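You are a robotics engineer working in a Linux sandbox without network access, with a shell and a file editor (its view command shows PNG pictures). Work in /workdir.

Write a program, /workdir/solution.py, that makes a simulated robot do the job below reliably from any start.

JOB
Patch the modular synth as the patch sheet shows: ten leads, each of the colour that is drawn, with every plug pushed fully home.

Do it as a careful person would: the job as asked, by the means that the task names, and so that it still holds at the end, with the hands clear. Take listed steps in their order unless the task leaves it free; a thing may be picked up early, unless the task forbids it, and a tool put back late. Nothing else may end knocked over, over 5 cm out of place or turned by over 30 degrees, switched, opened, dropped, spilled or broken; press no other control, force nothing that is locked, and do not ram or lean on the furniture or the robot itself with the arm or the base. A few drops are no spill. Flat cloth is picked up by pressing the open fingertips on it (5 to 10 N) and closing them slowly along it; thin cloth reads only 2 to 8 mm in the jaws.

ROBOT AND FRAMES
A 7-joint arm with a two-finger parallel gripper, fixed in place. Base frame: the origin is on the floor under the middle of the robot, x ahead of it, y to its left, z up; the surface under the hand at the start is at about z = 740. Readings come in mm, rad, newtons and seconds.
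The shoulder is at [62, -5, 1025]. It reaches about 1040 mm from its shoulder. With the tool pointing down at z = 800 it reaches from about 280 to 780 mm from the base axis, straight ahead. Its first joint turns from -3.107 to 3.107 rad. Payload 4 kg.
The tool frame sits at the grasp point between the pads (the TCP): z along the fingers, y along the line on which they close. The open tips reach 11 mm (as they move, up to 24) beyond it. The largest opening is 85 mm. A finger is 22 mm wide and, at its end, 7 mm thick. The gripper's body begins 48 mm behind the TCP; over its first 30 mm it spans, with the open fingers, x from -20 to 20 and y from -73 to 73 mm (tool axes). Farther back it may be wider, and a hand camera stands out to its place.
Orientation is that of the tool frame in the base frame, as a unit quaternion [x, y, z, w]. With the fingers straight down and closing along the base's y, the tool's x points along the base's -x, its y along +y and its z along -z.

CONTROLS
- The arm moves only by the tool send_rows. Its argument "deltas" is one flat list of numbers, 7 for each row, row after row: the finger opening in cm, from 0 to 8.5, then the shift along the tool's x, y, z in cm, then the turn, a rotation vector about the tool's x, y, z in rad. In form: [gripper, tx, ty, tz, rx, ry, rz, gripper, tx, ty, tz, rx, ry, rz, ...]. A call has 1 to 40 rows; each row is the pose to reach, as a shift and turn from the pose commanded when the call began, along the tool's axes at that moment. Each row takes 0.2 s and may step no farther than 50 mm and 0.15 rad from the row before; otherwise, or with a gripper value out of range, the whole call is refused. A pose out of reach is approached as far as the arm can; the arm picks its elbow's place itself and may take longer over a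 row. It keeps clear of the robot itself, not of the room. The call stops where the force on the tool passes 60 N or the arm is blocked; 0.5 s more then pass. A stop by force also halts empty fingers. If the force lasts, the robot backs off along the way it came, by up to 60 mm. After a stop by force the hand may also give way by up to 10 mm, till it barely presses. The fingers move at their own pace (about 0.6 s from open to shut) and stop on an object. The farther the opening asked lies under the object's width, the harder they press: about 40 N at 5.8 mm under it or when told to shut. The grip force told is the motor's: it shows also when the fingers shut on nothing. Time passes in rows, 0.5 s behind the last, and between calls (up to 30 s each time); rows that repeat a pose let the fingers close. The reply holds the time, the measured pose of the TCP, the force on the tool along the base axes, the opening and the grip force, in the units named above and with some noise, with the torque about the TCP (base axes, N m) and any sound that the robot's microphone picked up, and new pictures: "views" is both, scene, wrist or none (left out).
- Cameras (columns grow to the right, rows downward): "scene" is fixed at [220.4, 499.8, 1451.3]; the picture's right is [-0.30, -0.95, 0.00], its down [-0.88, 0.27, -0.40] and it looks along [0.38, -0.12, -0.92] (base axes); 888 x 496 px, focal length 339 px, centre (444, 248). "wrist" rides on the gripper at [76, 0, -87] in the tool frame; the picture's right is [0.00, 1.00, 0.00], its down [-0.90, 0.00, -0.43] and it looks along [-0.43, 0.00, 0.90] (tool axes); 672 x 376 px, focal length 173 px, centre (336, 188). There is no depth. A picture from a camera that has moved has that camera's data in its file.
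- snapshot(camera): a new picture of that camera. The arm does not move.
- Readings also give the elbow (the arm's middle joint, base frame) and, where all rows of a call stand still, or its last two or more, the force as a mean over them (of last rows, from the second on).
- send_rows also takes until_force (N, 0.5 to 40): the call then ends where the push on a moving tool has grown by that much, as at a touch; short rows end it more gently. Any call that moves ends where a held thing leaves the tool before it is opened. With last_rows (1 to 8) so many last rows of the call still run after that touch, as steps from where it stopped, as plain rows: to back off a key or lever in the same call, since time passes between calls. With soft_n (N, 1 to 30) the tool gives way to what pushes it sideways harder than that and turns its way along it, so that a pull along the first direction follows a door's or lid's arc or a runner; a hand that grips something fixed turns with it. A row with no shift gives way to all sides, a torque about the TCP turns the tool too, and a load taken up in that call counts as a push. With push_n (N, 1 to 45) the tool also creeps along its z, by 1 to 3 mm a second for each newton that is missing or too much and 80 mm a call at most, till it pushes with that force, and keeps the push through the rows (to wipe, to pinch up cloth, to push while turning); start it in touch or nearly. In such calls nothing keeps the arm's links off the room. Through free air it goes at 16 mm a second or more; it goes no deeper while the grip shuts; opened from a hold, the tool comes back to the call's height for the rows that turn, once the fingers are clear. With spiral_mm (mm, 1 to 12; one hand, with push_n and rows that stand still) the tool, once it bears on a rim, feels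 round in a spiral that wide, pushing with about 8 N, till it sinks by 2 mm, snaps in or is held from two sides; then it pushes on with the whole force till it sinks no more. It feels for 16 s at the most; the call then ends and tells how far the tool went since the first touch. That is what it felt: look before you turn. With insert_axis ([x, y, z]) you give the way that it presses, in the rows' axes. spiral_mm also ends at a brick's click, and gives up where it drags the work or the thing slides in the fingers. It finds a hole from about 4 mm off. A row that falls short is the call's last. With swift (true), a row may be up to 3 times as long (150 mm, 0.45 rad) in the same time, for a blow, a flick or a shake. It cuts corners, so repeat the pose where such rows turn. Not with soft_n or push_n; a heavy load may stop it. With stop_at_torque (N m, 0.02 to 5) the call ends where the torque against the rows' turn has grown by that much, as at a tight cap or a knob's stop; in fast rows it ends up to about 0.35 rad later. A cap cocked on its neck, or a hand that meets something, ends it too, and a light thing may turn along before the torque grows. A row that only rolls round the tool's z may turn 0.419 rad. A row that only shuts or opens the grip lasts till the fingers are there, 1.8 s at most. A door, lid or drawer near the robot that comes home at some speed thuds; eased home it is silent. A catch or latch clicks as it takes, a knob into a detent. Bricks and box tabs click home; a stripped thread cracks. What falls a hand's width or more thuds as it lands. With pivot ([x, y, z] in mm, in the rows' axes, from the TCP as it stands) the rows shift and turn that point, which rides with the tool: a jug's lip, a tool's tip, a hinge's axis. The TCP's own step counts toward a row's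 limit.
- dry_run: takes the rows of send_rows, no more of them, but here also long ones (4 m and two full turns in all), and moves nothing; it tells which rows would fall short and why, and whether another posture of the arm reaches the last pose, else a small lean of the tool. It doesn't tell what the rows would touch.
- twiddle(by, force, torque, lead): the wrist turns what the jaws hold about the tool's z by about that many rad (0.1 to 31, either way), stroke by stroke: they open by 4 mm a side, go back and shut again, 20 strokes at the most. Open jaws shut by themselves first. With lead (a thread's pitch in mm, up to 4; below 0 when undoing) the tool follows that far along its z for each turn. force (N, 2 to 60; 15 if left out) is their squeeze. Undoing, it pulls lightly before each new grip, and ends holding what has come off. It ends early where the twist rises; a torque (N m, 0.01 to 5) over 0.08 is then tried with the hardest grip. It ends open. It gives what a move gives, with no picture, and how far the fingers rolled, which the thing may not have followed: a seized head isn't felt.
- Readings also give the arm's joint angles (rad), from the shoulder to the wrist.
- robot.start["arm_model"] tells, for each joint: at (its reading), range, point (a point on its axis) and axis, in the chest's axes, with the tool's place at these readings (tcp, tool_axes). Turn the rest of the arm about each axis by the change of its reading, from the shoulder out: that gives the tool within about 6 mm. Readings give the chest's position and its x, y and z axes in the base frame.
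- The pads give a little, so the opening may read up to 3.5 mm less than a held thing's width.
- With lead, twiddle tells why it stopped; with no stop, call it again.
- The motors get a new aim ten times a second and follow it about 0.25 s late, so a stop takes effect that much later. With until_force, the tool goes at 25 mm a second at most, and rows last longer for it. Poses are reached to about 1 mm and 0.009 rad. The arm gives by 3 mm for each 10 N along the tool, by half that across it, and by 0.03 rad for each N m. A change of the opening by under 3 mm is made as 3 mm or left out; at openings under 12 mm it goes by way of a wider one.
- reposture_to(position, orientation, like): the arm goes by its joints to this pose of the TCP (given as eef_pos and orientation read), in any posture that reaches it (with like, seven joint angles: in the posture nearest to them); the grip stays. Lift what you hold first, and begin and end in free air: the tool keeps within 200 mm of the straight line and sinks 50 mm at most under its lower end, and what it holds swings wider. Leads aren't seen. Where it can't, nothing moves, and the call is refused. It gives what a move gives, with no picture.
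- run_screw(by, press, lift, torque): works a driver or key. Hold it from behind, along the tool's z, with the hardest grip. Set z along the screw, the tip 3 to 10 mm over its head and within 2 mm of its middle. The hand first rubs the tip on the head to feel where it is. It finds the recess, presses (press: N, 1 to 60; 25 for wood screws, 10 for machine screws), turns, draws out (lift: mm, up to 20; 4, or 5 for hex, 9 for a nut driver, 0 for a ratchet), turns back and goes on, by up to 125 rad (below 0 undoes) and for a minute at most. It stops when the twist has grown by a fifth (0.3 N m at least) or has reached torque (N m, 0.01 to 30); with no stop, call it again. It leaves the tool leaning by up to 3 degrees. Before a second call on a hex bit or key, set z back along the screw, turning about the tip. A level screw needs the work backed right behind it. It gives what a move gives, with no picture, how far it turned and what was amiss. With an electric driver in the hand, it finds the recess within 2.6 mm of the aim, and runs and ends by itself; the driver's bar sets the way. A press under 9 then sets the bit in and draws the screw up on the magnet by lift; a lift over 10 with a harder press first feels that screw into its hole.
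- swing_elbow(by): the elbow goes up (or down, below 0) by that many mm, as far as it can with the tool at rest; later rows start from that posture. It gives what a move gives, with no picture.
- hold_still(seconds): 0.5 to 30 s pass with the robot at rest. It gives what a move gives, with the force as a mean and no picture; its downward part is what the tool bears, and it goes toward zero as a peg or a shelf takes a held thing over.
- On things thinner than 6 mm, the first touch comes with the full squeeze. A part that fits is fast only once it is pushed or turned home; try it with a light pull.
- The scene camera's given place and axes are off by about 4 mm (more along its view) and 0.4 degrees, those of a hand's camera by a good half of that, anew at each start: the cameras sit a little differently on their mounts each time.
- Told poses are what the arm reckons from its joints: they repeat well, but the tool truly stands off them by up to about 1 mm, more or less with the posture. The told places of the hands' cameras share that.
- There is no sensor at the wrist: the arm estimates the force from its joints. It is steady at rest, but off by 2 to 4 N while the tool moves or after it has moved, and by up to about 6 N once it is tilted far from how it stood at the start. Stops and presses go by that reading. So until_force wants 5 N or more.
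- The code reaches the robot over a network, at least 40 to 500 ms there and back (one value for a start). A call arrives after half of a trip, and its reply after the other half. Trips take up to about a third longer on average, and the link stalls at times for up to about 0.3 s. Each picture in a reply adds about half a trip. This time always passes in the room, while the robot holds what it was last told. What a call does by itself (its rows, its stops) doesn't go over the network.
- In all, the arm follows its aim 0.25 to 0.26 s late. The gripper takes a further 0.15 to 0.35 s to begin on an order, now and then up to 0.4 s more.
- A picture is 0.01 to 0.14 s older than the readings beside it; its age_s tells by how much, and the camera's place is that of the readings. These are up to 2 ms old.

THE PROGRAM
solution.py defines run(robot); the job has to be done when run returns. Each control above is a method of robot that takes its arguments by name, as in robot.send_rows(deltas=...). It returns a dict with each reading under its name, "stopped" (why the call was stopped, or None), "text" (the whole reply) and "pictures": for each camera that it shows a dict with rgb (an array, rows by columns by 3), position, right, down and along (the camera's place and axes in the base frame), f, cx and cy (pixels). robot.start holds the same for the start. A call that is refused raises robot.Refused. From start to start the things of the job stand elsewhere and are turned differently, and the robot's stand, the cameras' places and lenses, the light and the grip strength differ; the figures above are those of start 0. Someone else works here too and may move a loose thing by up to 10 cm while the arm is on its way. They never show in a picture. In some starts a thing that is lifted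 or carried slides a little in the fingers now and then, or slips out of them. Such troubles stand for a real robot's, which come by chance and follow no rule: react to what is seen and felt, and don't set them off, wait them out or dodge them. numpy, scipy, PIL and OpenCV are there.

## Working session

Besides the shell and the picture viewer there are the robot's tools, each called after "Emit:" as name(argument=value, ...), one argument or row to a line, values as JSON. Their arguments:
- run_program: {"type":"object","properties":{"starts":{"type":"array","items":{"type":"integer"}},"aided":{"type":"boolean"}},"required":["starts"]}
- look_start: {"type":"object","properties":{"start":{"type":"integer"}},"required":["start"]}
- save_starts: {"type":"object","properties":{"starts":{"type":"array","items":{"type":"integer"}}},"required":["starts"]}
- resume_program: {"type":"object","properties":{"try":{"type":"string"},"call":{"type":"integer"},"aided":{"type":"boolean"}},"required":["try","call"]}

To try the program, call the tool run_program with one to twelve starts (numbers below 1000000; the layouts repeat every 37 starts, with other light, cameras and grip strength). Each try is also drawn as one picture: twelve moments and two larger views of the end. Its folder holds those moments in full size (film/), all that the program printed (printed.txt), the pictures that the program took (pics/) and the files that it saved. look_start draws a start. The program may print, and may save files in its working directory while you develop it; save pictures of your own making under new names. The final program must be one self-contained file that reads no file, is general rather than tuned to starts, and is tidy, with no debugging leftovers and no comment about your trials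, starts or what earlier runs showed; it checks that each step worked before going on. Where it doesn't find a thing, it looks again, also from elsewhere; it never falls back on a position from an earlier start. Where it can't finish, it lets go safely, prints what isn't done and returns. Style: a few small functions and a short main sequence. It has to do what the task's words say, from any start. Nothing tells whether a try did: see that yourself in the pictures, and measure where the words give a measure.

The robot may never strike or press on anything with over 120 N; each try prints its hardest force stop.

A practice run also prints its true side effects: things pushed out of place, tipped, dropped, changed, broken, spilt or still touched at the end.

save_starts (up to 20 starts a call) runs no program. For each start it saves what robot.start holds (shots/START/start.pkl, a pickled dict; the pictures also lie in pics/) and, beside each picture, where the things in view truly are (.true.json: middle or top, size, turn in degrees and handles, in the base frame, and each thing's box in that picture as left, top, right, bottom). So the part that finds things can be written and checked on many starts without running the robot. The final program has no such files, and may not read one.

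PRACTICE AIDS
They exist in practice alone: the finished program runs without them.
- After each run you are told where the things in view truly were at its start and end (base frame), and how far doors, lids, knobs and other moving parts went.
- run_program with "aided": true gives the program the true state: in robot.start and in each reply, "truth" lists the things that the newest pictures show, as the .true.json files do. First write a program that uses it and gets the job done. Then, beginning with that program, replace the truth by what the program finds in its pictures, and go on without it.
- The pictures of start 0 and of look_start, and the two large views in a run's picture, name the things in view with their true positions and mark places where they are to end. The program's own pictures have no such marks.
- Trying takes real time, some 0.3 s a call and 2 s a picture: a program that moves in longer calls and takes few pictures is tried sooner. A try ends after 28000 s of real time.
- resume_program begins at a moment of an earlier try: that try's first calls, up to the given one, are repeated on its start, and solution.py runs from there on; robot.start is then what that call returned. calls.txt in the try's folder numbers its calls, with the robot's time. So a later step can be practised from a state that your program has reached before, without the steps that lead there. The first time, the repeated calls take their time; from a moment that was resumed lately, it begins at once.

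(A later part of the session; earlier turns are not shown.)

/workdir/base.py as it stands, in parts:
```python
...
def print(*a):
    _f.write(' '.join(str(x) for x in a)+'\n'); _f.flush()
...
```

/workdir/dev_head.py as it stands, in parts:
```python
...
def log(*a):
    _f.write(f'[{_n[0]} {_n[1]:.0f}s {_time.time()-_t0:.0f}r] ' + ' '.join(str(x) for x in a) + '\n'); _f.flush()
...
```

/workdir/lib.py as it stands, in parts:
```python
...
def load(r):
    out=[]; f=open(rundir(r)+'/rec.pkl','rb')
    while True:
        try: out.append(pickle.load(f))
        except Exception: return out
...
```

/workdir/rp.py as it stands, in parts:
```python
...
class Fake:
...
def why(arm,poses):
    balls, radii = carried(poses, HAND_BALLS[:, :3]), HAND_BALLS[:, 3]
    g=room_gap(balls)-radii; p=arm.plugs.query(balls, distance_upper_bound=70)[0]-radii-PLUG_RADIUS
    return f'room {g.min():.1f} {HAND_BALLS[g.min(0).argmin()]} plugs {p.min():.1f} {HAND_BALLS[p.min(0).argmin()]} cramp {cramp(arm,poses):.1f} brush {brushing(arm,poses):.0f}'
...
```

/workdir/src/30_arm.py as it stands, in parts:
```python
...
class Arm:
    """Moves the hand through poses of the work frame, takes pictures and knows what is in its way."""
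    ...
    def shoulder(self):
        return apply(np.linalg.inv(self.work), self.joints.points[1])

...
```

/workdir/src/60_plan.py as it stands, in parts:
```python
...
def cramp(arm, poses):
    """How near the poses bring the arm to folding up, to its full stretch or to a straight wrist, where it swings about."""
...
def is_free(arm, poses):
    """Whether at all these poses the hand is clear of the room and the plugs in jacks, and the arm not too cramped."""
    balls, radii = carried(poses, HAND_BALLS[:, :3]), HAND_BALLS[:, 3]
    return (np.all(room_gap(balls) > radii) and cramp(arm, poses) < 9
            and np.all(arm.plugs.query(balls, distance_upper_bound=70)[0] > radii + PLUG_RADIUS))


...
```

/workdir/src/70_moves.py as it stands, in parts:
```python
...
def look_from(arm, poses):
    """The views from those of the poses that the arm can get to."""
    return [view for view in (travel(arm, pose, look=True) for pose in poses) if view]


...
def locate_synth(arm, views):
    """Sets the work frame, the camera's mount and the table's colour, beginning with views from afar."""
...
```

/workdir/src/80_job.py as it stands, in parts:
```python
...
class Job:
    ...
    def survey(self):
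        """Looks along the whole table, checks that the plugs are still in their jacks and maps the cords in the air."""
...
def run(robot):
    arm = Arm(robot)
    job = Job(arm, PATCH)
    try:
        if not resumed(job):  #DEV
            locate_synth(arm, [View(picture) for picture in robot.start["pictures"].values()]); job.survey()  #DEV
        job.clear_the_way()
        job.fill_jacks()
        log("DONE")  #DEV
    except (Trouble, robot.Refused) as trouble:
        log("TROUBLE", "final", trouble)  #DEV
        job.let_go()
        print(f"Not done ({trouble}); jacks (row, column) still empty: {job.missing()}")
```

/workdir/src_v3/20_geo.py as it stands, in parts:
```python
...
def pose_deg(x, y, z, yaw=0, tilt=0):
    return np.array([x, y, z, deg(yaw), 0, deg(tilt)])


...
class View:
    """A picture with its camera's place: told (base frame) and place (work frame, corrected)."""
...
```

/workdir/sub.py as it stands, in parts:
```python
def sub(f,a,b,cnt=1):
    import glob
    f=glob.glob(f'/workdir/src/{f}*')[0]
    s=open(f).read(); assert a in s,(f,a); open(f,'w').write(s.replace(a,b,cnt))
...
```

```bash
cd /workdir && cat src/40_synth.py src/50_plugs.py src/55_cords.py src/57_sheet.py
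```

```text
# ---------------------------------------------------------------- finding the synth

def tones(rgb):
    """Brightness and two colour differences, as logarithms."""
    r, g, b = np.moveaxis(np.log(np.asarray(rgb, np.float32) + 12), -1, 0)
    return np.stack([0.12 * (r + g + b), r - g, b - g], -1)


def panel_pattern():
    """Points on the synth's front and the tones that they show, without their mean."""
    spots = [(60 * m - 150 + a, up, MODULE_TINTS[m]) for m in range(6) for a in (-20, 0, 20) for up in (-12, 24, 50)]
    spots += [(a, up, (45, 48, 42)) for a in range(-150, 151, 30) for up in (-30, 113)]
    spots += [(a, up, (115, 75, 45)) for a in (-186, 186) for up in (0, 40, 80)]
    across, up, colours = zip(*spots)
    pattern = tones(colours) - tones(colours).mean(0)
    return on_panel(across, up), pattern / np.linalg.norm(pattern)


def spot_synth(views):
    """The work frame, to a few mm, at which the panel's pattern best fits the views, or None."""
    points, pattern = panel_pattern()
    images = [cv2.GaussianBlur(tones(view.settle(np.eye(4), np.eye(4)).rgb), (0, 0), 1.2) for view in views]

    def best_at(places, yaw):
        spread, score = apply(upright(0, 0, TABLE_Z, yaw), points) + np.pad(places, ((0, 0), (0, 1)))[:, None], 0
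        for view, image in zip(views, images):
            seen = view.sample(image, spread)
            seen -= seen.mean(1, keepdims=True)
            score = score + np.maximum((seen * pattern).sum((1, 2)) / (np.linalg.norm(seen, axis=(1, 2)) + 0.2), 0) ** 2
        return score.max(), *places[score.argmax()], yaw

    grid = np.mgrid[-200:900:16, -800:900:16].reshape(2, -1).T
    grid = grid[np.hypot(*grid.T) < 900]
    rough = sorted(best_at(grid[grid @ [np.cos(yaw), np.sin(yaw)] > 350], yaw) for yaw in deg(np.arange(-90, 91, 5)))
    near = np.mgrid[-14:15:2, -14:15:2].reshape(2, -1).T
    score, x, y, yaw = max(best_at(near + (x, y), yaw + turn) for _, x, y, yaw in rough[-4:] for turn in deg(np.arange(-4, 5)))
    return upright(x, y, TABLE_Z, yaw) if score > 0.4 else None


def align_jacks(views, jacks):
    """The small shift and turn of the work frame that lays the jack rows on dark spots."""
    shifts = np.mgrid[-28:28.1:1.5, -16:16.1:1.5, 0:1].reshape(3, -1).T
    greys = [np.log(view.rgb.astype(np.float32).mean(2) + 12) for view in views]
    spots = [np.clip(cv2.GaussianBlur(grey, (0, 0), 5) - cv2.GaussianBlur(grey, (0, 0), 1.5), 0, 0.5) for grey in greys]
    tried = []
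    for yaw in deg(np.arange(-5, 5.1, 0.5)):
        points = apply(upright(0, 0, 0, yaw), [jack_at(jack) for jack in jacks]) + shifts[:, None]
        score = sum(np.sqrt(view.sample(image, points)).sum(1) for view, image in zip(views, spots))
        tried.append((score.max(), *shifts[score.argmax()], yaw))
    return upright(*max(tried)[1:])


def jack_marks(view, jacks, reach):
    """(jack, pixel) for the empty jacks that the view shows within reach of where they should be."""
    grid = np.arange(-reach - 7, reach + 7.01, 0.25)
    across, up = np.meshgrid(grid, grid)
    radius = np.hypot(*np.mgrid[-6:6.01:0.25, -6:6.01:0.25])
    hole, rim = ((radius < 2.2) / np.sum(radius < 2.2), (radius > 5) * (radius < 6) / np.sum((radius > 5) * (radius < 6)))
    grey, marks = view.rgb.astype(np.float32).mean(2), []
    for jack in jacks:
        patch = view.sample(grey, jack_at(jack) + across[..., None] * ACROSS + up[..., None] * SLOPE)
        contrast = cv2.filter2D(patch, -1, rim - hole) * (np.hypot(across, up) <= reach)
        i, j = np.unravel_index(contrast.argmax(), patch.shape)
        spot = patch[i - 24:i + 25, j - 24:j + 25]
        if contrast[i, j] <= 0 or spot.shape != radius.shape:
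            continue
        around, darkest = spot[rim > 0], spot[hole > 0].min()
        if around.min() < 0.78 * around.mean() or darkest > 0.8 * around.mean() or around.mean() < 0.6 * np.percentile(grey, 90):
            continue
        weight = np.maximum(darkest + 0.4 * (around.mean() - darkest) - spot, 0) * (radius < 4)
        a, b = ((weight * g[i - 24:i + 25, j - 24:j + 25]).sum() / weight.sum() for g in (across, up))
        marks.append((jack, view.pixels(jack_at(jack) + a * ACROSS + b * SLOPE)))
    return marks


def fit_synth(views, jacks, start, mount, slack):
    """The work frame and the hand camera's mount that fit the empty jacks seen, or None."""
    def frames(x):
        return start @ upright(*x[:4]), mount @ rigid(Rotation.from_rotvec(x[7:]).as_matrix(), x[4:7])

    def misses(x):
        off = [view.settle(*frames(x)).pixels(points) - pixels for view, points, pixels in seen]
        return np.r_[np.concatenate(off).ravel(), np.r_[x[2] / 0.7, x[4:7] / 2, x[7:] / 0.004] / slack]

    x = np.zeros(10)
    for reach in (6.0, 3.0, 1.5):
        found = [(view, jack_marks(view.settle(*frames(x)), jacks, reach)) for view in views]
        seen = [(view, np.array([jack_at(j) for j, _ in marks]), np.array([p for _, p in marks])) for view, marks in found if marks]
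        if sum(len(points) for _, points, _ in seen) < 6:
            return None
        fit = least_squares(misses, x, loss="soft_l1", f_scale=0.3)
        x = fit.x
    log("fit", x.round(3)[:4 if slack < 1 else 10] * ([1, 1, 1, 165] if slack < 1 else 1), len(fit.fun) // 2 - 3, np.median(np.abs(fit.fun[:-7])).round(2))  #DEV
    return frames(x) if np.median(np.abs(fit.fun[:-7])) < 0.5 else None


# ---------------------------------------------------------------- finding plugs

def paint(view, colour):
    """How much each pixel looks like the colour of a lead, from 0 to about 1."""
    if colour not in view.paints:
        rgb = cv2.GaussianBlur(view.rgb.astype(np.float32), (0, 0), 0.6) / view.grey.astype(np.float32)
        level = rgb.mean(2)
        chroma = (rgb - level[..., None]) / (level[..., None] + 0.15)
        strength = np.linalg.norm(chroma, axis=2)
        if colour == "white":
            ground = cv2.medianBlur(np.clip(level * 90, 1, 255).astype(np.uint8), 35) / np.float32(90)
            amount = np.clip((level / np.maximum(ground, 0.6) - 1.02) / 0.22, 0, 1) * np.clip(2.5 - strength / 0.08, 0, 1)
        else:
            hue = np.array(LEAD_TINTS[colour], np.float32) - np.mean(LEAD_TINTS[colour])
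            hue = hue / (np.mean(LEAD_TINTS[colour]) + 0.15)
            along = chroma @ unit(hue)
            aside = np.sqrt(np.maximum(strength ** 2 - along ** 2, 0))
            glare = 1 + np.clip((np.median(view.rgb, 2) - 235) / 20, 0, 1)
            amount = np.clip((along - 4 * np.maximum(aside - 0.04 - 0.16 * along, 0)) * glare / np.linalg.norm(hue), 0, 1.1)
        view.paints[colour] = amount.astype(np.float32)
    return view.paints[colour]


def outline():
    """Points just in and just outside a plug's outline, as factors of five vectors, and their weights."""
    edges = [(u, r, 0, 0, 1) for u, r in PROFILE] + [(HALF_BODY, r, np.sqrt(30 - r * r), 1, 0) for r in (2.8, 3.4, 4.0)]
    points = np.array([(1, u, side * (r + out * gap * across), bulge, out * gap * ahead, -out)
                       for u, r, bulge, ahead, across in edges
                       for side in (-1, 1) for gap in (0.8, 1.9, 3.0) for out in (-1, 1) if r - gap * across > 0], np.float32)
    return points[:, :5].T.copy(), 2 * points[:, 5] / len(points)


def likeness(view, colour, middles, axes, shape=outline()):
    """How well plugs with these middles and axes fit the view: about 0.7 at best."""
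    middles, axes = (middles - view.place[:3, 3]) @ view.place[:3, :3], axes @ view.place[:3, :3]
    sight = unit(middles)
    facing = (axes * sight).sum(1, keepdims=True)
    ahead = unit(axes - facing * sight)
    vectors = np.stack([middles, axes, np.cross(ahead, sight), np.abs(facing) * ahead, ahead]).T.astype(np.float32)
    x, y, z = vectors @ shape[0]
    scale = np.float32(view.f) / np.maximum(z, 1)
    seen = cv2.remap(paint(view, colour), x * scale + np.float32(view.centre[0]), y * scale + np.float32(view.centre[1]), cv2.INTER_LINEAR)
    return seen @ shape[1]


def heading(yaw, pitch=0.0):
    return np.stack([np.cos(yaw) * np.cos(pitch), np.sin(yaw) * np.cos(pitch), -np.sin(pitch) + 0 * yaw], -1)


def resting_height(pitch):
    dip = np.sin(pitch)
    return np.maximum(PLUG_RADIUS * np.cos(pitch) + HALF_BODY * np.abs(dip), 1.7 + TIP * dip)


def climb(score, crowd, spread, rounds=14):
    """The best of a crowd of guesses after some rounds of ever smaller changes, and its score."""
    rng = np.random.default_rng(0)
    for k in range(rounds):
        best = crowd[np.argsort(-score(crowd))[:max(4, 24 - 3 * k)]]
        children = best[rng.integers(len(best), size=200)] + rng.normal(size=(200, len(spread))) * spread * 0.8 ** k
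        crowd = np.vstack([best, best.mean(0), children])
    scores = score(crowd)
    return crowd[scores.argmax()], scores.max()


def fit_plug(views, colour, seed, eye):
    """The plug near the sight line from eye to seed: (x, y, z, yaw, pitch, how well it fits)."""
    def score(plugs):
        lift = plugs[:, 2] - resting_height(plugs[:, 4])
        fits = np.sort([likeness(view, colour, plugs[:, :3], heading(*plugs[:, 3:].T)) for view in views], 0)
        fit = np.average(fits, 0, [0.25 if len(views) > 2 else 1] + [1] * (len(views) - 1))
        return fit - 0.002 * np.sqrt(np.abs(lift) + 1) - 0.02 * np.maximum(-1 - lift, 0) - 0.04 * plugs[:, 4] ** 2

    rng, n = np.random.default_rng(1), 900
    rise = 45 * rng.random(n) ** 4 * (len(views) > 1)
    places = seed + np.outer(rise, (eye - seed) / (eye - seed)[2]) + rng.normal(size=(n, 3)) * (2.5, 2.5, 0)
    crowd = np.column_stack([places, rng.uniform(-np.pi, np.pi, n), rng.normal(size=n) * rise / 60])
    found = climb(score, crowd, np.array([2, 2, 1.5, 0.15, 0.12]), 8)[0]
    flipped = np.r_[found[:3] - 4 * heading(*found[3:]), found[3] + np.pi, -found[4]]
    return max((np.hstack(climb(score, plug[None], np.array([2, 2, 1.5, 0.1, 0.12]))) for plug in (found, flipped)), key=lambda plug: plug[5])


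def on_synth(points, margin=0.0):
    return (np.abs(points[..., 1]) < 192 + margin) & (points[..., 0] > -21 - margin)


def blobs(view, colour):
    """Places just over the table at which the view shows something shaped like a plug."""
    grid = np.moveaxis(np.mgrid[-330:200:2, -660:440:2, 6:7][..., 0], 0, -1).astype(float)
    image = view.sample(paint(view, colour), grid)
    blob = cv2.GaussianBlur(image, (0, 0), 2) - cv2.GaussianBlur(image, (0, 0), 8)
    peaks = (blob == cv2.dilate(blob, np.ones((7, 7)))) & (blob > 0.17) & ~on_synth(grid)
    nudges = np.mgrid[-2:3:2, -2:3:2, 0:1, 0:2 * np.pi:np.pi / 12].reshape(4, -1).T
    return [place for place in grid[peaks] if view.shows(place)
            and likeness(view, colour, place + nudges[:, :3], heading(nudges[:, 3])).max() > 0.33]


def find_plugs(views, colour, near=None, within=np.inf):
    """The loose plugs of one colour that the views agree on, best fit first."""
    found = []
    for view in views:
        for seed in blobs(view, colour):
            known = any(np.linalg.norm(view.pixels(plug[:3]) - view.pixels(seed)) < 6 for plug in found)
            if known or near is not None and np.linalg.norm(seed - near[:3]) > within:
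                continue
            witnesses = sorted((other for other in views if other.shows(seed)), key=lambda other: np.linalg.norm(other.place[:3, 3] - seed))
            plug = fit_plug(witnesses[:4], colour, seed, view.place[:3, 3])
            if plug[5] > 0.3 and not on_synth(plug[:3]):
                found.append(plug)
    plugs = []
    for plug in sorted(found, key=lambda plug: -plug[5]):
        if all(np.linalg.norm(plug[:3] - other[:3]) > 10 for other in plugs):
            plugs.append(plug)
    return plugs


def strands(view, colour):
    """The thin lines of a colour in the view, and where the fingers do not hide them."""
    if (colour, "thin") not in view.paints:
        thin = cv2.GaussianBlur(cv2.morphologyEx(paint(view, colour), cv2.MORPH_TOPHAT, np.ones((19, 19))), (0, 0), 1.0)
        free = view.past_fingers(np.dstack(np.indices(thin.shape)[::-1]))
        view.paints[colour, "thin"] = np.dstack([np.sqrt(np.clip(thin, 0, 0.7)), free]).astype(np.float32)
    return view.paints[colour, "thin"]


def trace_cord(views, colour, jack, length):
    """Points along the cord that leaves a filled jack: the smooth line that the views best agree on."""
    rng = np.random.default_rng(0)
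    paths, scores = jack_at(jack, (24, 30))[None], np.zeros(1)
    for _ in range(length // 6):
        parents = rng.integers(len(paths), size=3000)
        before = unit(paths[parents, -1] - paths[parents, -2])
        after = unit(before + 0.22 * rng.normal(size=before.shape))
        points = paths[parents, -1] + 6 * after
        seen, free = np.moveaxis([view.sample(strands(view, colour), points) for view in views], -1, 0)
        weights = free / [np.linalg.norm(points - view.place[:3, 3], axis=1) for view in views]
        agreement = ((weights * seen).sum(0) / (weights.sum(0) + 0.002)) ** 2
        gains = scores[parents] + agreement - 0.5 * (1 - (before * after).sum(1)) - (points[:, 2] < 0)
        order = np.argsort(-gains)
        distinct = np.unique(np.round(points[order] / 1.5) @ (1, 1e3, 1e6), return_index=True)[1]
        best = order[np.sort(distinct)[:200]]
        paths, scores = np.concatenate([paths[parents[best]], points[best, None]], 1), gains[best]
    return paths[0]


def stretches(cord):
    """Fairly level places on the last part of a cord, in the form of plugs that fit by zero."""
    ways = unit(cord[2:] - cord[:-2])
    places = np.column_stack([cord[1:-1], np.arctan2(ways[:, 1], ways[:, 0]), -np.arcsin(ways[:, 2]), np.zeros(len(ways))])
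    return [place for place in places[-20:-7:2] if abs(place[4]) < deg(50)]


def refit_stretch(views, colour, stretch):
    """A stretch of cord, corrected by closer views."""
    def score(places):
        points = places[:, None, :3] + heading(*places[:, 3:].T)[:, None] * np.arange(-12, 13, 4)[:, None]
        seen = np.mean([view.sample(strands(view, colour), points)[..., 0] for view in views], (0, 2))
        return seen - 0.0005 * ((places - stretch[:5]) ** 2).sum(1)

    place, fit = climb(score, stretch[None, :5], np.array([4, 4, 4, 0.15, 0.15]))
    log("stretch", stretch, place, round(fit, 2))  #DEV
    if fit < 0.3:
        raise Trouble("the cord is not where it was")
    return np.r_[place, 0]


# ---------------------------------------------------------------- reading the patch sheet

def on_sheet(place, columns, down):
    """Points of the drawing, so far below its row of knobs, for the sheet's place (x, y, z, yaw)."""
    flat = (np.asarray(columns)[..., None] - 5.5) * DRAWN_PITCH * ACROSS - np.asarray(down)[..., None] * SHEET_SLOPE
    x, y, z, yaw = np.moveaxis(place, -1, 0)[..., None]
    return np.stack([x + flat[:, 0] * np.cos(yaw) - flat[:, 1] * np.sin(yaw), y + flat[:, 0] * np.sin(yaw) + flat[:, 1] * np.cos(yaw), z + flat[:, 2]], -1)


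def find_drawing(view):
    """The sheet's place at which twelve dark discs lie where the knobs are drawn."""
    def score(places):
        discs, gaps = (view.sample(image, on_sheet(places, np.arange(12) + shift, 0)) for shift in (0, 0.5))
        return np.sqrt(np.maximum(gaps - discs, 0)).mean(1)

    image = cv2.GaussianBlur(np.log(view.rgb.max(2).astype(np.float32) + 12), (0, 0), 1.5)
    places = np.mgrid[-45:46:3, -45:46:3, -10:11:5, -0.12:0.121:0.02].reshape(4, -1).T + (*SHEET_KNOBS, 0)
    return climb(score, places, np.array([2, 2, 2, 0.01]))[0]


def read_sheet(view):
    """The ten leads drawn, each as (colour, lower column, upper column); None if they are not all made out."""
    def tones_at(columns, down):
        return view.sample(image, on_sheet(place, columns, down))

    def drawn(lower, upper):
        line = tones_at(np.linspace(lower, upper, 30), np.linspace(*DRAWN_ROWS, 30))
        return np.exp(-(np.linalg.norm(line - line[0], axis=1) / 0.2) ** 2).mean()

    place, image = find_drawing(view), tones(view.rgb)
    paper = np.median(tones_at(np.linspace(0, 11, 40), np.full(40, -32)), 0)
    dots = np.array([tones_at(np.arange(12), np.full(12, down)) for down in DRAWN_ROWS]) - paper
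    inks = np.linalg.norm(dots[:, :, None] - tones(list(INKS.values())) + tones(PAPER), axis=3).argmin(2)
    log("sheet", place, inks.ravel()); read_sheet.dbg = place, dots, drawn  #DEV
    patch = []
    for k, colour in enumerate(LEAD_TINTS):
        lowers, uppers = (np.flatnonzero(row == k).tolist() for row in inks)
        if len(lowers) != len(uppers) or len(lowers) > 5:
            return None
        uppers = max(itertools.permutations(uppers), key=lambda order: sum(map(drawn, lowers, order)))
        patch += [(colour, lower, upper) for lower, upper in zip(lowers, uppers)]
    return sorted(patch, key=lambda lead: lead[1]) if len(patch) == 10 else None
```

```bash
cd /workdir && cat src/60_plan.py; cat build.py; ls; cat r.sh fn.sh; cat src/*dev* 2>/dev/null
```

```text
# ---------------------------------------------------------------- planning

def room_gap(points):
    """How far points are from the table, the synth with its knobs, the sheet and the walls."""
    x, y, z = np.moveaxis(points, -1, 0)
    up, out = (points - JACK_Z * UP) @ SLOPE, (points - JACK_Z * UP) @ NORMAL
    knobs = np.linalg.norm(np.maximum([out - 16, np.abs(up - 76) - 9, np.abs(y) - 175], 0), axis=0)
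    sheet = np.max([0.87 * (65 - x) + 0.5 * z, 110 - x, np.abs(y) - 250, z - 360], 0)
    return np.min([z, synth_gap(points), knobs, sheet, 375 - y, 320 - x], 0)


def cramp(arm, poses):
    """How near the poses bring the arm to folding up, to its full stretch or to a straight wrist, where it swings about."""
    frames = matrix(np.atleast_2d(poses))
    span = frames[:, :3, 3] - WRIST * frames[:, :3, 2] - arm.shoulder
    reach, left = np.linalg.norm(span, axis=1, keepdims=True), unit(np.cross(UP, span))
    along = (UPPER_ARM ** 2 - FOREARM ** 2 + reach ** 2) / (2 * reach)
    forearm = unit(span - along * unit(span) - np.sqrt(np.maximum(UPPER_ARM ** 2 - along ** 2, 0)) * np.cross(unit(span), left))
    back, aside = ((frames[:, :3, 2] * way).sum(1) for way in (np.cross(left, forearm), left))
    return max(370 - reach.min(), 0) ** 2 / 550 + max(reach.max() - 715, 0) / 2 + max(0.5 - np.hypot(np.maximum(back, 0), aside).min(), 0) ** 2 / 0.005


def is_free(arm, poses):
    """Whether at all these poses the hand is clear of the room and the plugs in jacks, and the arm not too cramped."""
    balls, radii = carried(poses, HAND_BALLS[:, :3]), HAND_BALLS[:, 3]
    return (np.all(room_gap(balls) > radii) and cramp(arm, poses) < 9
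            and np.all(arm.plugs.query(balls, distance_upper_bound=70)[0] > radii + PLUG_RADIUS))


def brushing(arm, poses):
    """How deep the hand would reach into cords in the air; the fingers, which can hook them, count most."""
    return (np.maximum(10 - arm.cord_gaps(poses), 0) * np.where(HAND_BALLS[:, 2] > -40, 1, 0.12)).sum()


def strains(arm, paths):
    """For each path, how awkward the postures along it would be; infinite where the arm fails or meets the room."""
    paths = [[arm.pose, *between([arm.pose, *path], 45.0, 0.16)] for path in paths]
    q, to_work, total = np.tile(arm.q, (len(paths), 1)), np.linalg.inv(arm.work), 0
    for step in range(max(map(len, paths))):
        q, joints, miss = arm.joints.towards(q, arm.work @ matrix(np.array([path[min(step, len(path) - 1)] for path in paths])))
        shoulder, elbow, wrist = apply(to_work, joints[:, [1, 3, 5]]).transpose(1, 0, 2)
        strain = 3 * np.maximum(elbow_aside(shoulder, elbow, wrist) - 70, 0) + 400 * np.maximum(np.abs(q[:, [4, 6]]) - (1.7, 2.8), 0).sum(1)
        clear = room_gap(np.linspace(elbow, wrist, 4)).min(0) > 60
        total = total + np.where((miss < 10) & (clear | (step < 2)), strain, np.inf) / 30
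    return total + strain


def rank(arm, paths, tether=None):
    """(cost, path) for the few best of the paths that are clear, by length, cords brushed and postures.

    A tether is (x, y, z, length): where the held lead's other end is fixed, and how far the hand may go from there.
    """
    priced, here = {}, arm.pose
    for path in paths:
        poses = np.array([here, *between([here, *path], 20.0, 0.2)])
        slack = tether is None or np.linalg.norm(poses[:, :3] - tether[:3], axis=1).max() < max(tether[3] + 10, np.linalg.norm(here[:3] - tether[:3]) + 5)
        if slack and is_free(arm, poses[min(2, len(poses) - 1):]):
            length = np.linalg.norm(np.diff(poses, axis=0) * (1, 1, 1, 100, 100, 100), axis=1).sum()
            priced[round(length + 8 * brushing(arm, poses) + 300 * cramp(arm, poses))] = path
    costs = [cost for cost in sorted(priced) if cost < min(priced) + 500][:40]
    totals = costs + strains(arm, [priced[cost] for cost in costs]) if costs else []
    return [(totals[k], priced[costs[k]]) for k in np.argsort(totals)[:3] if totals[k] < np.inf]


def routes(arm, *ends, heights=(70, 130, 170, HIGH, 260), fronts=(np.inf, -175), tether=None):
    """The best ways out to one of the fronts (x), up, across and down to the ends."""
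    def gate(pose, top, style, front):
        turn = np.r_[pose[3], pose[4:] * style] if style is not None else np.r_[arm.bearing(pose), 0, abs(pose[5])]
        x = min(pose[0], front)
        return [np.r_[x, pose[1:3], turn]] * int(x < pose[0]) + [np.r_[x, pose[1], max(top, pose[2] - 40), turn]]

    choices = itertools.product(heights, (1, 0.5, 0, None), fronts, fronts)
    ways = [gate(arm.pose, top, style, out) + gate(ends[0], top, style, back)[::-1] for top, style, out, back in choices]
    ways += [[]] * (np.inf in fronts)
    return rank(arm, [way + list(ends) for way in ways], tether) if is_free(arm, ends) else []


def first_in_reach(arm, ranked):
    return next((path for _, path in ranked if arm.reaches(path)), None)


def best_option(arm, options, **limits):
    """Of options (cost, thing, ends), the thing and the way to its ends that are cheapest together, or None."""
    best, bounds = (np.inf, None), [cost + cramp(arm, ends) + 1 for cost, _, ends in options]
    for k in np.argsort(bounds)[:40]:
        cost, thing, ends = options[k]
        if bounds[k] < best[0]:
            ranked = [(total, path) for total, path in routes(arm, *ends, **limits)[:2] if cost + total / 300 < best[0]]
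            path = first_in_reach(arm, ranked)
            best = (cost + ranked[0][0] / 300, (thing, path)) if path else best
    return best[1]


def turned_round(plug):
    return np.r_[plug[:3], plug[3] + np.pi, -plug[4], plug[5:]]


def clutter(views, points):
    """How surely leads lie at each of the points, from 0 to 1; far more on the synth."""
    seen = [np.where(view.past_fingers(view.pixels(points)), np.max([view.sample(paint(view, colour), points) for colour in LEAD_TINTS], 0), 1)
            for view in views]
    return np.clip(np.min(seen, 0) * 2.5 - 0.5, 0, 1) + 9 * (synth_gap(points) < 1)


def grasp_pose(plug, yaw, tilt, back=0.0):
    """The hand pose that takes a plug by the back half of its body, or so much farther back, as deep as the table allows."""
    pose = np.array([0, 0, 0, yaw, 0, tilt])
    turn, lean = matrix(pose)[:3, :3], np.clip((tilt + plug[4]) / deg(35), 0, 1)
    depth = 18 + abs(back) / 8 if plug[5] else 12
    pose = shifted(pose, plug[:3] - (6.5 * lean + back) * heading(*plug[3:5]) - turn @ (-5 * lean, 0, depth))
    return shifted(pose, max(0.5 - apply(matrix(pose), FINGERTIPS)[:, 2].min(), 0) * UP)


def hover(grasp):
    """The pose from which a grasp is looked at and entered."""
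    return shifted(grasp, 14 * UP - 55 * matrix(grasp)[:3, 2])


def orbit(pose, plug, angle):
    """The pose swung round the level line through a plug."""
    turn = Rotation.from_rotvec(angle * heading(pose[3])).as_matrix()
    return pose_of(rigid(turn, plug[:3] - turn @ plug[:3]) @ matrix(pose), pose[3])


def crowding(views, grasp, opening):
    """How much of other things lies where the fingers would come down or close."""
    grid = np.mgrid[-12:11:3, 8.5:opening / 2 + 7.6:1.5, 0:1].reshape(3, -1).T
    x, y, z = apply(matrix(grasp), (-4, 0, 20))
    return clutter(views, apply(upright(x, y, max(z, 6), grasp[3]), np.vstack([grid, grid * (1, -1, 1)]))).sum() / 12


def way_in(arm, grasp, tether):
    """How much a grasp's entry brushes cords, and the entry: from above, or under them from the plug's tip if its tether allows."""
    raised = shifted(grasp, 14 * UP)
    above, front = ([start, raised, grasp] for start in (hover(grasp), shifted(raised, 75 * heading(grasp[3]))))
    entries = [(brushing(arm, between([above[0], *above], 20.0)), above)]
    if tether is not None and entries[0][0] > 16 and np.linalg.norm(front[0][:3] - tether[:3]) < tether[3] and is_free(arm, front):
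        entries.append((8 + brushing(arm, between([front[0], *front], 20.0)) / 3, front))
    return min(entries, key=lambda entry: entry[0])


def grasps(arm, plug, views, urge, tether):
    """(cost, (plug, opening), way in) for the grasps on a plug or a stretch of cord that are clear.

    The urge is how much is given for a grasp that will do for a jack: slanted and on the plug's body.
    """
    bearing, askew = arm.bearing(plug), [(skew, 27 * bool(plug[5])) for skew in range(-40, 41, 20)]
    holds = askew + [(skew, 0) for skew in range(-30, 31, 10) if plug[5]]
    failures = sum(np.linalg.norm(place - plug[:3]) < 20 for place in arm.shunned)
    for backwards, slant, (skew, tail) in itertools.product((False, True), SLANTS, holds):
        taken, thin = turned_round(plug) if backwards else plug, tail or not plug[5]
        yaw = bearing + wrap(taken[3] + deg(skew) - bearing)
        grasp = grasp_pose(taken, yaw, deg(slant) - taken[4] * (not backwards), -tail if backwards else tail)
        if abs(yaw - bearing) < deg(150) and is_free(arm, [hover(grasp), grasp]):
            fits = urge and slant >= LEAST_SLANT and not (backwards or thin)
            cost = (48 - slant) / 12 if fits else urge + abs(slant - 12) / 24 + backwards + tail / 9 + 6 * (not plug[5])
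            crowd, opening = min((crowding(views, grasp, opening) + 0.15 * (opening != OPEN), opening)
                                 for opening in (NARROW, OPEN, WIDE) if opening > (10 if thin else 15) + 0.4 * abs(skew))
            brush, way = way_in(arm, grasp, tether if fits else None)
            cost += (skew / (20 if thin else 10)) ** 2 + crowd * (3 + 2 * crowd) * (1 + failures) + brush / 4 + 3 * failures
            yield cost, (plug, opening), way


def plan_grasp(arm, plugs, views, urge, tether=None):
    """The best grasp within reach on one of the plugs: (plug, opening), and the way down.

    Plugs on the left come first, and those that point away from the robot, whose leads will trail in front.
    """
    if not plugs:
        raise Trouble("no plug is seen")
    merits = np.array([plug[1] / 25 + 2 * np.cos(plug[3]) for plug in plugs])
    real = np.array([plug[5] > 0 for plug in plugs])
    handicaps = real * (merits.max(where=real, initial=-99) - merits)
    plan = best_option(arm, [(cost + handicap + (handicap / 4) ** 3, *rest) for plug, handicap in zip(plugs, handicaps)
                             for cost, *rest in grasps(arm, plug, views, urge, tether)])
    if not plan:
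        raise Trouble("no way to take the lead")
    return plan


def tip_of(held):
    return held[0] + TIP * held[1]


def lined_up(held, twist):
    """A grip: the hand's rotation that points the held plug into the panel, twisted about it, and its tip in the tool frame."""
    turn = matrix(np.array([0, 0, 0, 0, 0, np.arctan2(held[1][2], held[1][0]) - np.pi / 4]))[:3, :3]
    return Rotation.from_rotvec(twist * NORMAL).as_matrix() @ turn, tip_of(held)


def grip_axes(grip):
    """For a lined-up plug: the way that the fingers close, the way up the panel across that, and the way in."""
    sideways = grip[0][:, 1]
    return np.array([sideways, np.cross(NORMAL, sideways), -NORMAL])


def seat(grip, jack, out, aside=(0.0, 0.0)):
    """The hand pose that holds a lined-up plug over a jack, its tip this far out."""
    turn, tip = grip
    return pose_of(rigid(turn, jack_at(jack) + (*aside, -out) @ grip_axes(grip) - turn @ tip))


def lay_pose(arm, held, spot, raised=0.0):
    """The hand pose that lays the held plug at the spot (x, y, z, yaw, pitch), flat or with its tip raised by an angle."""
    middle, axis = held
    yaw = arm.bearing(spot) + wrap(spot[3] + np.pi * (axis[0] < 0) - arm.bearing(spot))
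    pose = np.array([0, 0, 0, yaw, 0, np.arctan(axis[2] / axis[0]) + raised])
    pose = shifted(pose, spot[:3] + 20 * raised * UP - apply(matrix(pose), middle))
    return shifted(pose, max(0.5 - apply(matrix(pose), FINGERTIPS)[:, 2].min(), 0) * UP)


def retaking(arm, spot, turns):
    """How awkward it would be to take a plug for a jack at this spot, after one of these turns; infinite if it cannot be done."""
    poses = [pose for turn in turns for grasp in [grasp_pose(np.r_[spot, 1], spot[3] + turn, deg(48))] for pose in (grasp, hover(grasp))]
    return 1.5 * cramp(arm, poses) + brushing(arm, poses) / 8 if is_free(arm, poses) else np.inf


def plan_laying(arm, views, tether, twins=()):
    """The way to a free spot at which the held plug can be laid down and then taken at a slant, even if its cord turns it back.

    The twins are the directions in which other plugs lie close by; it is not laid over them.
    """
    here, (ahead, left, _), options = apply(arm.hand, arm.held[0]), arm.hand[:3, :3] @ arm.held[1], []
    footprint = np.mgrid[-24:25:4, -16:17:4, 0:1].reshape(3, -1).T
    for x, y, yaw in itertools.product(range(-190, -60, 20), here[1] + np.arange(-200, 141, 20), deg(np.arange(-120, 106, 15))):
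        spot = np.array([x, y, PLUG_RADIUS, yaw, 0])
        laid = lay_pose(arm, arm.held, spot)
        ends = [shifted(laid, 14 * UP), laid, hover(laid)]
        cost = np.linalg.norm(spot[:2] - here[:2]) / 80 + abs(laid[3] - arm.pose[3])
        cost += sum(max((spot[:2] - here[:2]) @ twin, 0) for twin in twins) / 12
        if tether is not None:
            away = spot[:3] - tether[:3]
            slack = tether[3] - np.linalg.norm(away)
            cost += abs(wrap(yaw - np.arctan2(away[1], away[0]))) + (slack / 30 if slack > 0 else 99)
        if cost < 12 and abs(laid[3] - arm.bearing(spot)) < deg(135) and is_free(arm, ends):
            cost += retaking(arm, spot, (0, np.clip(0.35 * wrap(np.arctan2(left, ahead) - yaw), -0.5, 0.5))) + brushing(arm, ends) / 4
            options.append((cost + 8 * clutter(views, apply(upright(x, y, 3, yaw), footprint)).mean(), spot, ends))
    plan = best_option(arm, options, heights=(50, 90, 130, 180), tether=tether)
    if not plan:
        raise Trouble("no place to lay the plug down")
    return plan[1][:-1]


def plan_ferry(arm, held, lane):
    """The way that lifts a lead clear of the table and lays it out along a lane, or None."""
    def aloft(x, y, reach):
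        place = np.array([x, y, 365.0])
        tilt = np.arcsin(np.clip((np.linalg.norm((place - arm.shoulder)[:2]) - reach) / WRIST, 0, 0.8))
        return np.r_[place, arm.bearing(place), 0, tilt]

    backwards = held[1][0] < 0
    for far, raised, turn in itertools.product((80, 50, 20, -10), (0, 0.3, 0.6), (0.8, 0.6, -0.8)):
        spot = np.array([far - 260 * backwards, lane, PLUG_RADIUS, np.pi * backwards, 0])
        spot[3] += arm.bearing(spot) + turn
        laid, paths = lay_pose(arm, held, spot, raised), []
        if backwards or retaking(arm, spot, (-0.15, 0.15)) < 6:
            for reach in (370, 440, 510):
                across = [aloft(-165, y, reach) for y in np.linspace(arm.pose[1], lane, 4)]
                way = across[:4 - backwards] + [aloft(far, lane, reach)] * int(backwards) + [shifted(laid, 20 * UP), laid, hover(laid)]
                paths += [way, [np.r_[arm.pose[:2], 280, arm.pose[3:]], *way]]
        path = first_in_reach(arm, rank(arm, paths))
        if path:
            return path[:-1]


def plan_carry(arm, held, jack, tether):
    """How to line the plug up, and the way to just over a jack: low to the lower row, from above to the upper row.

    A lead whose other end is loose goes well in front of the synth, so that this end comes to lie in the open.
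    One that has to cross its own cord does so high over its first plug, where the cord cannot wind round the fingers.
    """
    crosses = tether is not None and tether[1] < jack_at(jack)[1]
    crossing, options = [pose_deg(-40, tether[1] - 45, 210, -25, 28)] if crosses else [], []
    for twist in (0, 15, -15, 30, -30, 45, -45, 60):
        grip = lined_up(held, deg(twist))
        over = seat(grip, jack, 45 if jack[0] == LOWER else 25)
        for k, lead_in in enumerate([(-50, -35, 10), (-25, -10, 5)] if jack[0] == LOWER else [(-10, 0, 55), (-25, 0, 40), (-30, 0, 15)]):
            ends = [*crossing, shifted(over, lead_in), over, seat(grip, jack, 6), seat(grip, jack, -12)]
            options += [(abs(twist) / 10 + k, grip, ends)] * bool(is_free(arm, ends))
    trailing = tether is None and arm.pose[1] < jack_at(jack)[1] - 150
    for fronts in [(-175,), (-145,)] * int(trailing) + [(np.inf, -175)]:
        plan = best_option(arm, options, heights=(80, 110, 150, 185), fronts=fronts, tether=tether)
        if plan:
            return plan[0][0], plan[1][:-2]
    raise Trouble("no way to the jack")
import os,sys,glob,re
def source(dev=True,main=None):
    fs=sorted(glob.glob('/workdir/src/*.py'))
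    s=''.join(open(f).read() for f in fs)
    if not dev:
        return ''.join(l for l in s.splitlines(True) if '#DEV' not in l)
    s+='\n'+(open(main).read() if main else '')
    return s
if __name__=='__main__':
    if sys.argv[1]=='final': s=source(False)
    else: s=f'_RESUME={os.environ.get("RESUME")!r}\n'+open('dev_head.py').read()+source(True,sys.argv[2] if len(sys.argv)>2 else None)+'\n_run=run\ndef run(robot):\n    import traceback\n    try: _run(Rec(robot))\n    except Exception: log(traceback.format_exc()); print("CRASH")\n'
    compile(s,'s','exec'); open('solution.py','w').write(s)
S.pkl
base.py
build.py
coarse.pkl
cordlib.py
dev_head.py
e1.py
e2.py
e3.py
e4.py
e5.py
e6.py
e7.py
exp.py
fit0.py
fn.sh
ik.pkl
lib.py
m_e1.py
m_survey.py
m_x1.py
m_x2.py
mon.txt
mont.py
pics
pics.py
r.sh
rep.py
rp.py
runs
shots
show.py
solution.py
src
src_v1
src_v2
src_v3
st.pkl
start0
sub.py
t1.py
t10.py
t11.py
t12.py
t13.py
t14.py
t15.py
t16.py
t17.py
t18.py
t19.py
t2.py
t20.py
t21.py
t22.py
t23.py
t24.py
t25.py
t26.py
t27.py
t28.py
t29.py
t3.py
t30.py
t31.py
t32.py
t33.py
t34.py
t35.py
t36.py
t37.py
t38.py
t39.py
t4.py
t40.py
t41.py
t42.py
t43.py
t44.py
t5.py
t6.py
t7.py
t8.py
t9.py
v
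x1.pkl
python3 /workdir/rep.py $1 -v | tr '\n' ' ' | sed "s/ \?\(0[0-9][0-9]_\)/\n\n\1/g; s/ p([^)]*)/ p/g; s/   */ /g; s/ g0,48,0,[0-4]\([. ]\)/ \1/g; s/ \. p / /g"; echo
f () 
{ 
    awk -v a=$2 -v b=$3 '{n=substr($1,2)+0; if(n>=a&&n<=b)print}' runs/$1/dbg.txt | cut -c1-${4:-230}
}
```

```bash
cd /workdir && cat dev_head.py sub.py rp.py | head -120; cat t44.py
```

```text
import pickle as _pk, time as _time, os as _os
import numpy as _np, cv2 as _cv
_np.set_printoptions(suppress=True, linewidth=200, precision=2)
_f = open('dbg.txt', 'w'); _n = [0, 0.]; _t0 = _time.time()
def log(*a):
    _f.write(f'[{_n[0]} {_n[1]:.0f}s {_time.time()-_t0:.0f}r] ' + ' '.join(str(x) for x in a) + '\n'); _f.flush()
_RES = _pk.load(open(_RESUME, 'rb')) if _RESUME else None
def _plain(o): return {k: v for k, v in o.__dict__.items() if k not in ('robot', 'joints', 'arm', 'reply', 'views')}
def checkpoint(job):
    _pk.dump(({k: v for k, v in job.arm.robot.start.items() if k in ('arm_model', 'chest position')}, _plain(job.arm), _plain(job)), open(f'state_{_n[0]}.pkl', 'wb'))
def keep(job):
    _pk.dump((job.cords, job.arm.work, job.arm.mount, job.arm.grey), open(f'cords_{_n[0]}.pkl', 'wb'))
def resumed(job):
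    if _RES:
        job.arm.__dict__.update(_RES[1]); job.__dict__.update(_RES[2]); job.survey()
    return bool(_RES)
class Rec:
    def __init__(s, robot):
        s.r = robot; s.Refused = robot.Refused; s.start = {**(_RES[0] if _RES else {}), **robot.start}; s.f = open('rec.pkl', 'wb'); s.put('start', {}, robot.start)
    def put(s, name, kw, o):
        o = dict(o)
        if o.get('pictures'):
            o['pictures'] = {k: {**p, 'rgb': _cv.imencode('.png', p['rgb'])[1]} for k, p in o['pictures'].items()}
        _pk.dump((name, kw, o), s.f); s.f.flush(); _n[1] = o.get('clock', _n[1])
    def __getattr__(s, name):
        def call(**kw):
            o = getattr(s.r, name)(**kw); _n[0] += 1; s.put(name, kw, o); return o
        return call
def sub(f,a,b,cnt=1):
    import glob
    f=glob.glob(f'/workdir/src/{f}*')[0]
    s=open(f).read(); assert a in s,(f,a); open(f,'w').write(s.replace(a,b,cnt))
def cut(f,a,b,new):
    import glob
    f=glob.glob(f'/workdir/src/{f}*')[0]
    s=open(f).read(); i=s.index(a); j=s.index(b,i) if b else len(s); open(f,'w').write(s[:i]+new+s[j:])
from cordlib import *
import re,lib
class Fake:
    class Refused(Exception): pass
    def __init__(s,st): s.start=st
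    def dry_run(s,deltas): return {}
def at(run,state):
    """arm and job at a STEP; dry runs always pass"""
    L=load(run); st=pickle.load(open(f'runs/{run}/state_{state}.pkl','rb')); arm=Arm(Fake({**st[0],**L[0][2]}))
    arm.__dict__.update(st[1]); k=max(i for i in range(state+1) if L[i][0]!='dry_run'); arm.read(L[k][2])
    arm.wary=False; job=Job(arm,PATCH); job.__dict__.update(st[2]); job.filled=set(job.filled)
    cs=[i for i in range(state+1) if L[i][2].get('pictures')][-6:]
    job.views=[v for v in views_of(run,cs,f'runs/{run}/state_{state}.pkl') if v.place[2,3]>270]
    m=re.search(rf'\[{state} .*STEP (\w+) \((\d), (\d+)\)',open(f'runs/{run}/dbg.txt').read())
    return arm,job,m[1],(int(m[2]),int(m[3]))
def replay(run,state):
    """the same, on a robot that repeats the recorded replies"""
    arm,job,c,j=at(run,state); L=load(run)
    class R(Fake):
        n=state
        def __getattr__(s,name):
            def call(**kw):
                R.n+=1
                while L[R.n][0]=='dry_run': R.n+=1
                assert L[R.n][0]==name,(R.n,name,L[R.n][0]); return dec(L[R.n][2])
            return call
    arm.robot=R(None); return arm,job,c,j
def why(arm,poses):
    balls, radii = carried(poses, HAND_BALLS[:, :3]), HAND_BALLS[:, 3]
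    g=room_gap(balls)-radii; p=arm.plugs.query(balls, distance_upper_bound=70)[0]-radii-PLUG_RADIUS
    return f'room {g.min():.1f} {HAND_BALLS[g.min(0).argmin()]} plugs {p.min():.1f} {HAND_BALLS[p.min(0).argmin()]} cramp {cramp(arm,poses):.1f} brush {brushing(arm,poses):.0f}'
def pretend(arm,plug,path):
    """moves the model arm along the path and lets it hold the plug"""
    q=arm.q[None]
    for p in between([arm.pose,*path,path[-3]]): q=arm.joints.towards(q,arm.work@matrix(p[None]))[0]
    to=np.linalg.inv(matrix(path[-1])); ax=unit((to[:3,:3]@heading(*plug[3:5]))*(1,0,1)); arm.held=(apply(to,plug[:3])*(1,0,1),ax)
    arm.q=q[0]; arm.aim=arm.told=arm.work@matrix(path[-3]); arm.yaw=path[-3][3]
def D(p): return np.r_[p[:3],np.degrees(p[3:])].round()
def think(run,state,urge):
    arm,job,col,jack=at(run,state); mate=job.mates[jack]; t=time.time()
    c=job.other_end(mate) if mate in job.filled else job.loose(col)
    try:
        (plug,op),path=plan_grasp(arm,c,job.views,urge,np.r_[jack_at(mate,30),250] if mate in job.filled else None)
        print(run,state,col,jack,'urge',urge,'plug',plug,op,'grasp',D(path[-1]),'from',D(path[-3])[:3],why(arm,path[-3:]),round(time.time()-t))
        pretend(arm,plug,path); tether=np.r_[jack_at(mate,30),250 if plug[5] else 180] if mate in job.filled else None; t=time.time()
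        if arm.held[1][0]>0 and arm.held[1][2]>0.55 and plug[5] and arm.held[0][2]<30:
            grip,path=plan_carry(arm,arm.held,jack,tether); print('   carry',*[D(p) for p in path],why(arm,between([arm.pose,*path])),round(time.time()-t))
        else: print('   lay',D(plan_laying(arm,job.views,tether)[-1]),round(time.time()-t))
    except Trouble as e: print(run,state,'TROUBLE',e)
from rp import *
import glob
lib.log=lambda *a:None
D_=[]
for run in sorted(glob.glob('runs/019*')):
    run=run[5:]
    L=load(run); W=pickle.load(open(sorted(glob.glob(f'runs/{run}/state_*.pkl'),key=len)[0],'rb'))[1]['work']
    v=View(dec(L[0][2])['pictures']['scene']).settle(W,np.eye(4)); t=time.time()
    p=read_sheet(v); pl,dots,drawn=read_sheet.dbg; print(run,pl,p==PATCH,p is None,round(time.time()-t,1))
    D_.append(dots)
job=Job(None,PATCH)
for c in list(LEAD_TINTS)+[None]:
    a=np.array([d[j] for d in D_ for j in JACKS if job.colours.get(j)==c]); print(c,np.median(a,0),a.std(0),tones(INKS[c or 'none'])-tones(PAPER))
```

```bash
cd /workdir && cat > e8.py <<'E'
from sub import *
sub('80_','''job.survey()  #DEV
''','''job.survey()  #DEV
''')
sub('80_','''            locate_synth(arm, [View(picture) for picture in robot.start["pictures"].values()]); job.survey()  #DEV
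''','''            locate_synth(arm, [View(picture) for picture in robot.start["pictures"].values()])  #DEV
            log("SHEET", len(look_from(arm, [pose_deg(40, 0, 290, 0, 50), pose_deg(98, 0, 305, 0, 35), pose_deg(70, 40, 290, 0, 45)]))); job.survey()  #DEV
''')
E
python3 e8.py && python3 build.py dev && cat > t45.py <<'E'
from rp import *
import glob
for run in sorted(glob.glob('runs/019*')):
    run=run[5:]
    st=sorted(int(re.findall(r'state_(\d+)',f)[0]) for f in glob.glob(f'runs/{run}/state_*.pkl'))[0]
    L=load(run); s=pickle.load(open(f'runs/{run}/state_{st}.pkl','rb')); arm=Arm(Fake({**s[0],**L[0][2]})); arm.__dict__.update(s[1])
    print(run,arm.shoulder.round(),[ (is_free(arm,p[None]),why(arm,p[None])[:10],round(cramp(arm,p),1)) for p in [pose_deg(40, 0, 290, 0, 50), pose_deg(98, 0, 305, 0, 35), pose_deg(70, 40, 290, 0, 45)]])
E
python3 t45.py
```

```text
019_start0 [-667.  -54.  285.] [(np.False_, 'room 141.1', np.float64(21.1)), (np.True_, 'room 99.3 ', 0.0), (np.True_, 'room 116.5', np.float64(2.1))]
019_start1 [-489. -130.  285.] [(np.True_, 'room 141.1', np.float64(7.1)), (np.True_, 'room 99.3 ', 0.0), (np.True_, 'room 116.5', np.float64(2.6))]
019_start10 [-562. -142.  285.] [(np.False_, 'room 141.1', np.float64(9.0)), (np.True_, 'room 99.3 ', 0.0), (np.True_, 'room 116.5', np.float64(1.7))]
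019_start12 [-508.   23.  284.] [(np.False_, 'room 141.1', np.float64(39.4)), (np.True_, 'room 99.3 ', 0.0), (np.False_, 'room 116.5', np.float64(22.3))]
019_start23 [-608.    7.  285.] [(np.False_, 'room 141.1', np.float64(38.0)), (np.True_, 'room 99.3 ', 0.0), (np.False_, 'room 116.5', np.float64(10.1))]
019_start3 [-542.  -36.  285.] [(np.False_, 'room 141.1', np.float64(35.2)), (np.True_, 'room 99.3 ', 0.0), (np.False_, 'room 116.5', np.float64(12.9))]
019_start4 [-575.   33.  284.] [(np.False_, 'room 141.1', np.float64(36.1)), (np.True_, 'room 99.3 ', 0.0), (np.False_, 'room 116.5', np.float64(14.5))]
019_start8 [-469.  -51.  285.] [(np.False_, 'room 141.1', np.float64(26.9)), (np.True_, 'room 99.3 ', 0.0), (np.False_, 'room 116.5', np.float64(12.5))]
```

```bash
cd /workdir && python3 - <<'E'
from sub import *
sub('80_','[pose_deg(40, 0, 290, 0, 50), pose_deg(98, 0, 305, 0, 35), pose_deg(70, 40, 290, 0, 45)]','[pose_deg(98, 70, 305, 0, 33), pose_deg(98, 0, 305, 0, 35), pose_deg(98, -70, 305, 0, 33)]')
E
python3 build.py dev
```

```text
(no output)
```

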